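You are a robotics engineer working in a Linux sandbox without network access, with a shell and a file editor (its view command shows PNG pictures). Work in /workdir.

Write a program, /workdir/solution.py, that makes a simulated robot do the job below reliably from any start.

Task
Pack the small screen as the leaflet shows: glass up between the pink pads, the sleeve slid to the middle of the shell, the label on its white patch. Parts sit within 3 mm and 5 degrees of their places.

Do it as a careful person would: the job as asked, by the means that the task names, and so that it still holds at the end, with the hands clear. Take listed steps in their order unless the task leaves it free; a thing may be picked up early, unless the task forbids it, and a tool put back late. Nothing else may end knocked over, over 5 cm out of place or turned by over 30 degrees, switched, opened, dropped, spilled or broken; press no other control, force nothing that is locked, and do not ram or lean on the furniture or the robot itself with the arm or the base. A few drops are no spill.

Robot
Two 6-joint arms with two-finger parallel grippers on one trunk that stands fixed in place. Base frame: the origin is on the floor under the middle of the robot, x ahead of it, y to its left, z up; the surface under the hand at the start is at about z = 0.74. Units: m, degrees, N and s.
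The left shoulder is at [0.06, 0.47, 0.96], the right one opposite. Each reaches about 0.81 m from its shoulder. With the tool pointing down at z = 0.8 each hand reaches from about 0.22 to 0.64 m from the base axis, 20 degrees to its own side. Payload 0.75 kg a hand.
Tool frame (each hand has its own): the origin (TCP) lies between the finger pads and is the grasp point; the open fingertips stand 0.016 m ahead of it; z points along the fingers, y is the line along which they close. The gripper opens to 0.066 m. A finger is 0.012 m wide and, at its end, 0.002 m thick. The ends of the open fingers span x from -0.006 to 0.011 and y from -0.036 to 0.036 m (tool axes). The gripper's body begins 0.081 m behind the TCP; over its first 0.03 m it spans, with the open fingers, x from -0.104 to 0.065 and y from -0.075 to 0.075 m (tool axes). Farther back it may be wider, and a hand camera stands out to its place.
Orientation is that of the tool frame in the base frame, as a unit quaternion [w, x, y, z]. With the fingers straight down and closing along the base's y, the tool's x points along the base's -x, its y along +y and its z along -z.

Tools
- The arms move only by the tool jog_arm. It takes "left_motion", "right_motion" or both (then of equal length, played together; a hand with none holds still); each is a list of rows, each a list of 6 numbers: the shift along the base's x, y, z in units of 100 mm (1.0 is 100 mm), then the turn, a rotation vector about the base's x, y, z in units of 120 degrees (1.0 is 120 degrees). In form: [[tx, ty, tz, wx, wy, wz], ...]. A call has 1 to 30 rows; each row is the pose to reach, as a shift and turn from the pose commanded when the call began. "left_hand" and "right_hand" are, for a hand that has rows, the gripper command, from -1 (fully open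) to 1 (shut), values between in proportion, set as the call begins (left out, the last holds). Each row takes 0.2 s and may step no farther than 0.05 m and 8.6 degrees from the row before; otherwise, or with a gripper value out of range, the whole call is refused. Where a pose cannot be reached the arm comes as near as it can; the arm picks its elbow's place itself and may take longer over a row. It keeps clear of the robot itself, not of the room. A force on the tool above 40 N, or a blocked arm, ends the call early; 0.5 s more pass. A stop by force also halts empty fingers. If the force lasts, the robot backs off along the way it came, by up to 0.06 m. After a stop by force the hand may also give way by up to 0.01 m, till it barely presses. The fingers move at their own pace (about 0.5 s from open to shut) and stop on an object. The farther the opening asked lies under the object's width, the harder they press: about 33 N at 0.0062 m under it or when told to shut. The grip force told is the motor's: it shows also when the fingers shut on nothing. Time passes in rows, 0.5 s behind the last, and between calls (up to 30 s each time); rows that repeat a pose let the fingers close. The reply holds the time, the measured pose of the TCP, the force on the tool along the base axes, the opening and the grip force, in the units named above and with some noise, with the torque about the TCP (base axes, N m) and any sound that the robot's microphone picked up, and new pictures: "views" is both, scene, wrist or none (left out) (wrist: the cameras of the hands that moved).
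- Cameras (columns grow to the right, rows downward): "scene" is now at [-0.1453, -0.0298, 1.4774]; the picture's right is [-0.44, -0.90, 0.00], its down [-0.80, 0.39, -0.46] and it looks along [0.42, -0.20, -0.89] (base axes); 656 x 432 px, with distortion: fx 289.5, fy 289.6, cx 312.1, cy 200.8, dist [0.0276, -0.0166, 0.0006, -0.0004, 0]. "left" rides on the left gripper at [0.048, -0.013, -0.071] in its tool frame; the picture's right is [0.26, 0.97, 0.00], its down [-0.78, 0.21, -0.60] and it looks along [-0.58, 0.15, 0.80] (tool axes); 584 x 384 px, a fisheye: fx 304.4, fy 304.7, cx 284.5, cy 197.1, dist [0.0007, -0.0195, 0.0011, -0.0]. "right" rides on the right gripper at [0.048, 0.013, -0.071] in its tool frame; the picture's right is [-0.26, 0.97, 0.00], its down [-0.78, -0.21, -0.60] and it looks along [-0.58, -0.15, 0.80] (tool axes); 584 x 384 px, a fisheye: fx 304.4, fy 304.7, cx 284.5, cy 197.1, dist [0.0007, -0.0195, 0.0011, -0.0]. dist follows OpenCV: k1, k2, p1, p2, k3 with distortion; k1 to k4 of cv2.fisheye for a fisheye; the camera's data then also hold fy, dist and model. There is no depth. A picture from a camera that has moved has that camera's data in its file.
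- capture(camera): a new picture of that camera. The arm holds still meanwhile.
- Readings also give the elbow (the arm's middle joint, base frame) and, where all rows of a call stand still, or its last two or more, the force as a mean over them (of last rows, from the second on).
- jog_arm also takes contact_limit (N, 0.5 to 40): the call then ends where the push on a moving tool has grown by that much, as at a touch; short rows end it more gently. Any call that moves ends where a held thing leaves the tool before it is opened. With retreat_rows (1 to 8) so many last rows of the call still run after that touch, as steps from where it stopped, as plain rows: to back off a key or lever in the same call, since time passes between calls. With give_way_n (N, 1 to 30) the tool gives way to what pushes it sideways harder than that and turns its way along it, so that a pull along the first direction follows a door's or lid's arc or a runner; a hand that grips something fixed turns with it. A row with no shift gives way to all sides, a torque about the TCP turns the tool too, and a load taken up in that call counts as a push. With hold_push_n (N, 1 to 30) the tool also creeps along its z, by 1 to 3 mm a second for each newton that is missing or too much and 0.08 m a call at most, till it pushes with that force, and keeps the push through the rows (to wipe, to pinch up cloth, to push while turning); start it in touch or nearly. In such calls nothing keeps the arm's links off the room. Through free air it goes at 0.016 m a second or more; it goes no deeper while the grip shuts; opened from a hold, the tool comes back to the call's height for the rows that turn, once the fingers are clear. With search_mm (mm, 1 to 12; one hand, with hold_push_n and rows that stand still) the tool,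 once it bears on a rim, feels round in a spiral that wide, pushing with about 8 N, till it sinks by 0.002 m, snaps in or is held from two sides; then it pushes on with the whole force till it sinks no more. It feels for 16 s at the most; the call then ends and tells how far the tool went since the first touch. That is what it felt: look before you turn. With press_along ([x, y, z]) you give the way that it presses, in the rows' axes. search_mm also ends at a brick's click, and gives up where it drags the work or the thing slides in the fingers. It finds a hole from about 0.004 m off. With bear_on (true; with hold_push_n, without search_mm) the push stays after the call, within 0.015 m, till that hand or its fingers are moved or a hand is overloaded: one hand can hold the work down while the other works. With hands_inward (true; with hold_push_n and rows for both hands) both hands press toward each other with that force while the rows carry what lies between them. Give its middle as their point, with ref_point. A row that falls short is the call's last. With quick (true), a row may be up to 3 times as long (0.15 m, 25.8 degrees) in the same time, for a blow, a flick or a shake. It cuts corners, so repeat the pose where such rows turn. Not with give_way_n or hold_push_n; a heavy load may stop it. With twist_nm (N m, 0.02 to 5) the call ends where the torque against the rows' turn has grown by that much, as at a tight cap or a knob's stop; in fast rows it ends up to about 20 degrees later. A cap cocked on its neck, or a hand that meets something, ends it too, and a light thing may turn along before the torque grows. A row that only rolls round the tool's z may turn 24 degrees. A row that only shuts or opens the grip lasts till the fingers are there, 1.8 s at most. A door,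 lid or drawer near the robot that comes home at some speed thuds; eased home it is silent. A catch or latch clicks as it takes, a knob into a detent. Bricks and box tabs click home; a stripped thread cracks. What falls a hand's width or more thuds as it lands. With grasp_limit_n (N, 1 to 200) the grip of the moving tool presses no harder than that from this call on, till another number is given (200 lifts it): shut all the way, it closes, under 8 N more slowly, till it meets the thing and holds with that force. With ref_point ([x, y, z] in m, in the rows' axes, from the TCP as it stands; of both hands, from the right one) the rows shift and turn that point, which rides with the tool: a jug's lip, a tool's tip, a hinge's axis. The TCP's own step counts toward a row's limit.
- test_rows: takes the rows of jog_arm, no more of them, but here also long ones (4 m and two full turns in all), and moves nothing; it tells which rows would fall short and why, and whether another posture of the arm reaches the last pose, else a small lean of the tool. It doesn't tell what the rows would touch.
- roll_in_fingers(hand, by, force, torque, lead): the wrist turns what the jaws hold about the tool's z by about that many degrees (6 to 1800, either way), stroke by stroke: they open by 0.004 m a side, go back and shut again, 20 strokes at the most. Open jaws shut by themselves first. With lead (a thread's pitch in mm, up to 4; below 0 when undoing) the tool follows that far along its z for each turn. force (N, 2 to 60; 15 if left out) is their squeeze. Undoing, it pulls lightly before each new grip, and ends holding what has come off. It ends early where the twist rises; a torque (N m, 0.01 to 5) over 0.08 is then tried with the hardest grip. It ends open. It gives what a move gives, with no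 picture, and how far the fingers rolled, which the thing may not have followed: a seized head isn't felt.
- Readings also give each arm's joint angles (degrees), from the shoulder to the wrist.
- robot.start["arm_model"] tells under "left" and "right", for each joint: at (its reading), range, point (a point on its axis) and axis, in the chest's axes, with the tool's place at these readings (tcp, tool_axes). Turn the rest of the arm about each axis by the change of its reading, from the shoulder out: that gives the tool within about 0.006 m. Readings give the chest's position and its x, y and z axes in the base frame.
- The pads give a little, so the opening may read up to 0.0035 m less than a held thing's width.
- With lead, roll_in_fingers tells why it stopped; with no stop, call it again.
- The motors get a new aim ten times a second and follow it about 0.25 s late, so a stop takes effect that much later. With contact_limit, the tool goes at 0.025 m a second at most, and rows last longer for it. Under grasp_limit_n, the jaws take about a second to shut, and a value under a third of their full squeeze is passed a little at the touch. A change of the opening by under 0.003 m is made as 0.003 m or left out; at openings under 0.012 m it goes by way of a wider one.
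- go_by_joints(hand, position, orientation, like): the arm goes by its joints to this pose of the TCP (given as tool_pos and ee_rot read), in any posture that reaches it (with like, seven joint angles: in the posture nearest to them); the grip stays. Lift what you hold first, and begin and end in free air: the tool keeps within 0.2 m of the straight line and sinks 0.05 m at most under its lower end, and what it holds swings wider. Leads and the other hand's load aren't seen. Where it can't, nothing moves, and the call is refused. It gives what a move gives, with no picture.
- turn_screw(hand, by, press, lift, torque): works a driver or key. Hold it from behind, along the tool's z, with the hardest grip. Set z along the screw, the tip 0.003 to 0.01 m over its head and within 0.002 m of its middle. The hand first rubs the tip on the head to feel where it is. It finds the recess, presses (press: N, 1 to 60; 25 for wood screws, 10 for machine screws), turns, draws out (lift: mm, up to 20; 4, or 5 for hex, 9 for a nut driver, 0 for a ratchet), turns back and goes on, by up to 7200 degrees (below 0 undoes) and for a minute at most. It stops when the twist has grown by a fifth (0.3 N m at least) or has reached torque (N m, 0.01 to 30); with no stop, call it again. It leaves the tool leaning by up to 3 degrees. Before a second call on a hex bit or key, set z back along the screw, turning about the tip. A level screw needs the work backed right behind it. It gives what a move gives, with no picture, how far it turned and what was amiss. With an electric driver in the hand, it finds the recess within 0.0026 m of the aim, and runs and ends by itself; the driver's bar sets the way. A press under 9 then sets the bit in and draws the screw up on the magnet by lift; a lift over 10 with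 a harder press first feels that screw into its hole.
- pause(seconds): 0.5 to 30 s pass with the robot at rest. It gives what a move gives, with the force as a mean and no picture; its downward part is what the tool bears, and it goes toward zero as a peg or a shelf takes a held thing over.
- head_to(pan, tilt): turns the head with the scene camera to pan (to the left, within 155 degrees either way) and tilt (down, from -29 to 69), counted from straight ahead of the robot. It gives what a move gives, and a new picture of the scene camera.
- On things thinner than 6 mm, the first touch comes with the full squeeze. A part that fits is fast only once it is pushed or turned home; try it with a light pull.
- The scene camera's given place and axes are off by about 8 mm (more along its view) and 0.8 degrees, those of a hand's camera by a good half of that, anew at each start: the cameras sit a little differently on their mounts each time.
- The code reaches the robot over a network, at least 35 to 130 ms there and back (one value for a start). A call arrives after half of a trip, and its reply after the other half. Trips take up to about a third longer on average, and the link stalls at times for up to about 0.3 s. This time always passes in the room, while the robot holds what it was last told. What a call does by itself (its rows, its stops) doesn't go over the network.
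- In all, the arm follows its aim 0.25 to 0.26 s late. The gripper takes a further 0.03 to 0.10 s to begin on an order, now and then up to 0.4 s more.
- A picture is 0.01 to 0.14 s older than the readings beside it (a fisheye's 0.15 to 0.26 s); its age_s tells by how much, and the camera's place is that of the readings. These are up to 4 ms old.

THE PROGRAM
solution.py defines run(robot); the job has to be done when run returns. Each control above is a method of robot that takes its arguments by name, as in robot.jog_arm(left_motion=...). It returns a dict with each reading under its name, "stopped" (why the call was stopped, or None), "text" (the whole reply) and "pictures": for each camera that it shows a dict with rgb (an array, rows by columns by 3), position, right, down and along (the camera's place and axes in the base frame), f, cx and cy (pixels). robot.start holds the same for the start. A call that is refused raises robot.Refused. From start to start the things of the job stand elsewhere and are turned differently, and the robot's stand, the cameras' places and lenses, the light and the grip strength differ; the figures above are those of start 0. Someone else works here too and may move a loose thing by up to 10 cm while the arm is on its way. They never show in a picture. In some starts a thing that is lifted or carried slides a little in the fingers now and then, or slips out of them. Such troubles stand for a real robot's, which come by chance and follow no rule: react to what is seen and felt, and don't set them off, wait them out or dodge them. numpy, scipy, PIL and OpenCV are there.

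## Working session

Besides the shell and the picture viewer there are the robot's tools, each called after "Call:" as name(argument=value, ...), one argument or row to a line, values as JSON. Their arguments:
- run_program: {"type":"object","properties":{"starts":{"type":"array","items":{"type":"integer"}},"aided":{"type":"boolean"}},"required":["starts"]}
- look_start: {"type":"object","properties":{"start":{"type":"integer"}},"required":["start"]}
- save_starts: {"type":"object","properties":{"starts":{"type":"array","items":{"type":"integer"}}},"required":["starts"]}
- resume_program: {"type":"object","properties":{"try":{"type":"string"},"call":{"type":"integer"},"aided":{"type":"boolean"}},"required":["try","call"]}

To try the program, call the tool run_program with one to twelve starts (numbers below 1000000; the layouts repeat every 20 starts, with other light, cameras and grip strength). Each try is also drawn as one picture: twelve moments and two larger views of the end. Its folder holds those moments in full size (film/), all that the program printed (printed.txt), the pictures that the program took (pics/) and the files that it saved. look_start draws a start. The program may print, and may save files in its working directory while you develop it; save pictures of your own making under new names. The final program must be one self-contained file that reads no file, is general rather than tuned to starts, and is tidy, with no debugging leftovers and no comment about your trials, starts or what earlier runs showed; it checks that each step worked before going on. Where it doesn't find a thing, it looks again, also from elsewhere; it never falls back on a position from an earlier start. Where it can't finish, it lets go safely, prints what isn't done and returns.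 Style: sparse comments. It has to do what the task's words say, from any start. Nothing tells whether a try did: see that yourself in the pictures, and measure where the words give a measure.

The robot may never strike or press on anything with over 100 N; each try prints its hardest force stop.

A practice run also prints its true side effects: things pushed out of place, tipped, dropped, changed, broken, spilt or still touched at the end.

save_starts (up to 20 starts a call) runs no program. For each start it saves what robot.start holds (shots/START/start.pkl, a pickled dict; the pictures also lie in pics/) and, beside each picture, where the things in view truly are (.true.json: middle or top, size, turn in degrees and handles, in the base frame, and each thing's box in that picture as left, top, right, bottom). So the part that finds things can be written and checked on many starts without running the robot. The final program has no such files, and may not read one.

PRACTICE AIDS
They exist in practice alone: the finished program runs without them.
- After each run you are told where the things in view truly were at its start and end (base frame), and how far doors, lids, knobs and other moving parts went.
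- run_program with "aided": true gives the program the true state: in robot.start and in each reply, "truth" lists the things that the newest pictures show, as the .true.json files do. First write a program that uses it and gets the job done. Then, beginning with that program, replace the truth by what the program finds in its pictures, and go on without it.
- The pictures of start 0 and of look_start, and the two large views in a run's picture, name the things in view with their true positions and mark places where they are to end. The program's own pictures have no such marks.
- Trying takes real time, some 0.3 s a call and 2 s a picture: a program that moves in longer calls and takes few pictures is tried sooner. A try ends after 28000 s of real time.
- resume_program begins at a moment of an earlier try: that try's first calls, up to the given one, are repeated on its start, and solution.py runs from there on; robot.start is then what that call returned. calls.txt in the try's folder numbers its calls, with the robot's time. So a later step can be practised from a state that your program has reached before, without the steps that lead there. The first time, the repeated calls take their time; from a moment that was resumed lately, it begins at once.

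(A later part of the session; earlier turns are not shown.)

View /workdir/v/a.png

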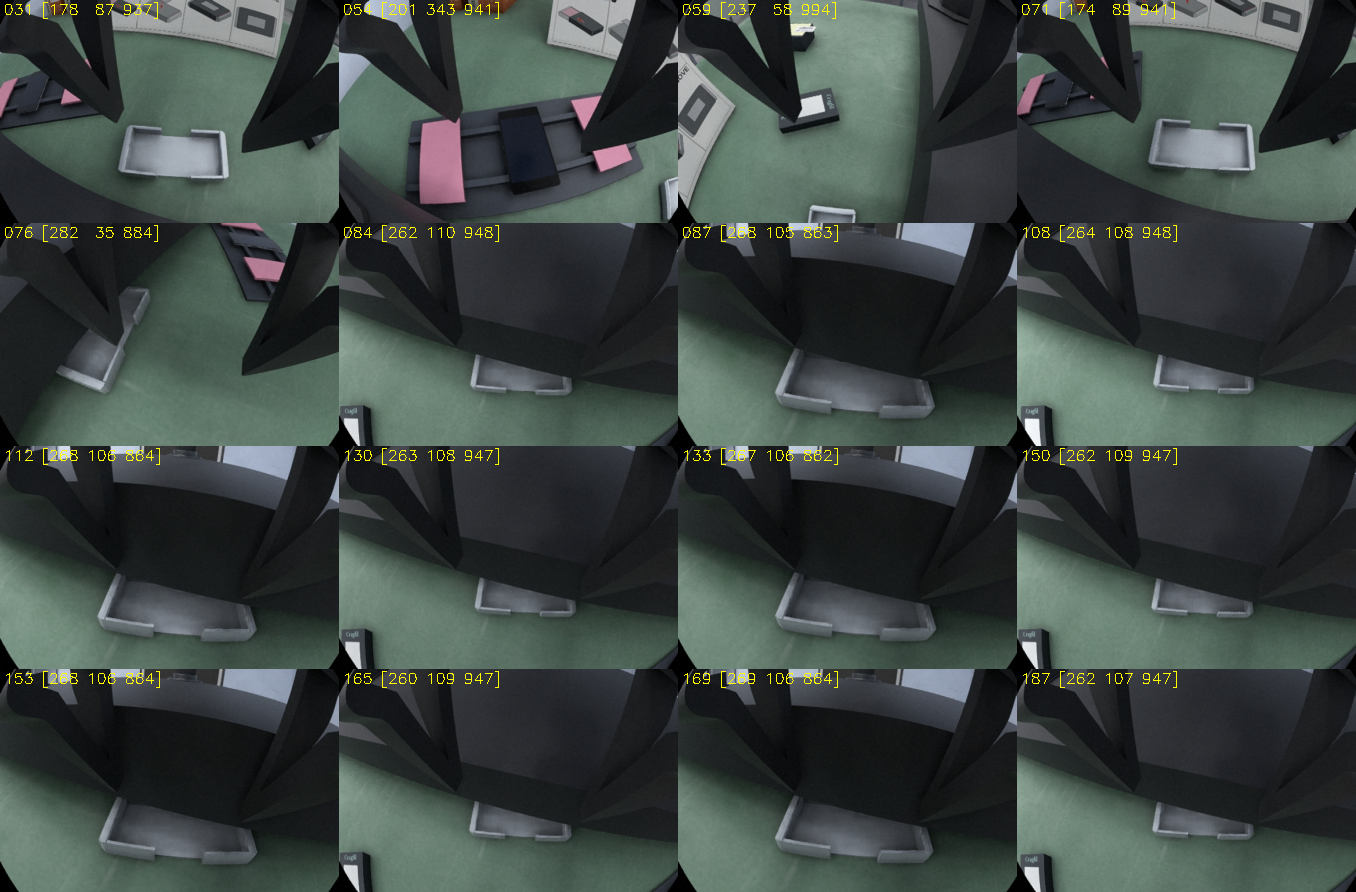

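```bash
cd /workdir; md5sum solution.py dev/final_103.py; wc -l src/*.py; grep -n "def \|^class " src/p6_job.py src/p5_task.py
```

```text
c16e85adc646c8dac2b05b6d1d10cbd2  solution.py
c16e85adc646c8dac2b05b6d1d10cbd2  dev/final_103.py
   198 src/p1_geometry.py
   298 src/p2_vision.py
   241 src/p3_arm.py
   386 src/p4_world.py
   146 src/p5_task.py
   796 src/p6_job.py
  2065 total
src/p6_job.py:18:def leaning_back(behind, height, lean, flip):
src/p6_job.py:23:def pinch(swing, flip):
src/p6_job.py:29:def scoop(slope, slid=0.0):
src/p6_job.py:38:def strain(way):
src/p6_job.py:43:def laying(slope, rise):
src/p6_job.py:50:def steep(slope):
src/p6_job.py:55:def dab(along, lean, flip):
src/p6_job.py:60:class Job(Handler):
src/p6_job.py:61:    def __init__(self, robot):
src/p6_job.py:67:    def get_ready(self):
src/p6_job.py:87:    def is_free(self, T, half, *but, side=0.04):
src/p6_job.py:95:    def facing(T, way=(0.3, -1, 0)):
src/p6_job.py:99:    def bearing(self, x, y):
src/p6_job.py:102:    def spots(self, near_x, near_y):
src/p6_job.py:108:    def can_load_at(self, spot, lean):
src/p6_job.py:112:    def can_finish_at(self, spot, pinches, margin=5, side=1):
src/p6_job.py:119:    def drag(self, top, ways, thing, *inside):
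src/p6_job.py:143:    def draw_out(self, thing, top):
src/p6_job.py:150:    def drag_pack(self, suitable):
src/p6_job.py:158:    def bring_shell(self, suitable):
src/p6_job.py:171:    def arrange_for_loading(self):
src/p6_job.py:182:    def arrange_for_finishing(self):
src/p6_job.py:198:    def cover(self, arm, part):
src/p6_job.py:205:    def is_seated(self, arm, part):
src/p6_job.py:221:    def dipped(self, arm):
src/p6_job.py:225:    def insert(self, arm, part, there):
src/p6_job.py:231:        def over(height, inside):
src/p6_job.py:235:        def merit(T):
src/p6_job.py:262:    def put_aside(self, part, landmark, opening):
src/p6_job.py:285:    def fell_into_place(self, part):
src/p6_job.py:301:    def fetch(self, part):
src/p6_job.py:320:    def load(self, part):
src/p6_job.py:336:    def plan_slide(self, lane, pusher, distance, margin=0):
src/p6_job.py:348:    def hover(self, arm, thing, way, pose, width=PUSH_WIDTH):
src/p6_job.py:356:    def expect_patch(self, arm):
src/p6_job.py:365:    def push_home(self, pusher, way, hold, push, lead):
src/p6_job.py:386:        def home():
src/p6_job.py:390:        def to_go():
src/p6_job.py:416:    def overlap(self):
src/p6_job.py:422:    def gauge(self):
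src/p6_job.py:435:    def line_up(self, side):
src/p6_job.py:451:    def slide(self, limits=(1.5, 1.5, 2, 2.4)):
src/p6_job.py:476:    def patch(self, sleeve=None):
src/p6_job.py:480:    def pinches(self, margin, block=None):
src/p6_job.py:485:        def works(slope, swing, flip):
src/p6_job.py:495:    def make_room(self):
src/p6_job.py:524:    def peelings(self, patch, pinches, margin):
src/p6_job.py:529:    def plan_laying(self, patch, hold, margin=1):
src/p6_job.py:544:    def find_label(self):
src/p6_job.py:554:    def peel(self):
src/p6_job.py:589:    def see_label(self, slope):
src/p6_job.py:618:    def laying_plan(self):
src/p6_job.py:626:    def sight(self, arm):
src/p6_job.py:634:    def read_label(self, arm, guess):
src/p6_job.py:643:    def bring_label(self):
src/p6_job.py:651:        def over(patch, height):
src/p6_job.py:675:    def lay_label(self):
src/p6_job.py:680:        def steady(*within):
src/p6_job.py:716:    def smooth(self):
src/p6_job.py:735:    def label_shows(self, arm, distance, angle):
src/p6_job.py:742:    def inspect(self):
src/p6_job.py:751:    def attempt(self, step, tries):
src/p6_job.py:763:    def withdraw(self):
src/p6_job.py:775:def run(robot):
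src/p5_task.py:13:def side_grasp(along, height, lean, flip=0):
src/p5_task.py:18:def side_grasps(thing, places=None):
src/p5_task.py:24:def holds(arm, thing):
src/p5_task.py:28:class Handler(World):
src/p5_task.py:31:    def suits(self, arm, T, width, but, margin):
src/p5_task.py:36:    def can_grip(self, arm, thing, grasp, opening, margin):
src/p5_task.py:41:    def plan_move(self, thing, goal, but=(), arms=None, margin=1):
src/p5_task.py:50:    def confirm(self, arm, thing, *also, sidesteps=()):
src/p5_task.py:62:    def poise(arm, goal, within, height):
src/p5_task.py:69:    def descend(self, arm, goal, within, height=3 * MM):
src/p5_task.py:73:    def clasp(self, arm, thing, grasp, landmark, opening=OPEN):
src/p5_task.py:94:    def take(self, arm, thing, grasp):
src/p5_task.py:104:    def check_load(self, arm):
src/p5_task.py:111:    def release(self, arm, width):
src/p5_task.py:116:    def set_down(self, arm, goal):
src/p5_task.py:123:    def move(self, thing, goal):
src/p5_task.py:133:    def clear_hands(self):
```

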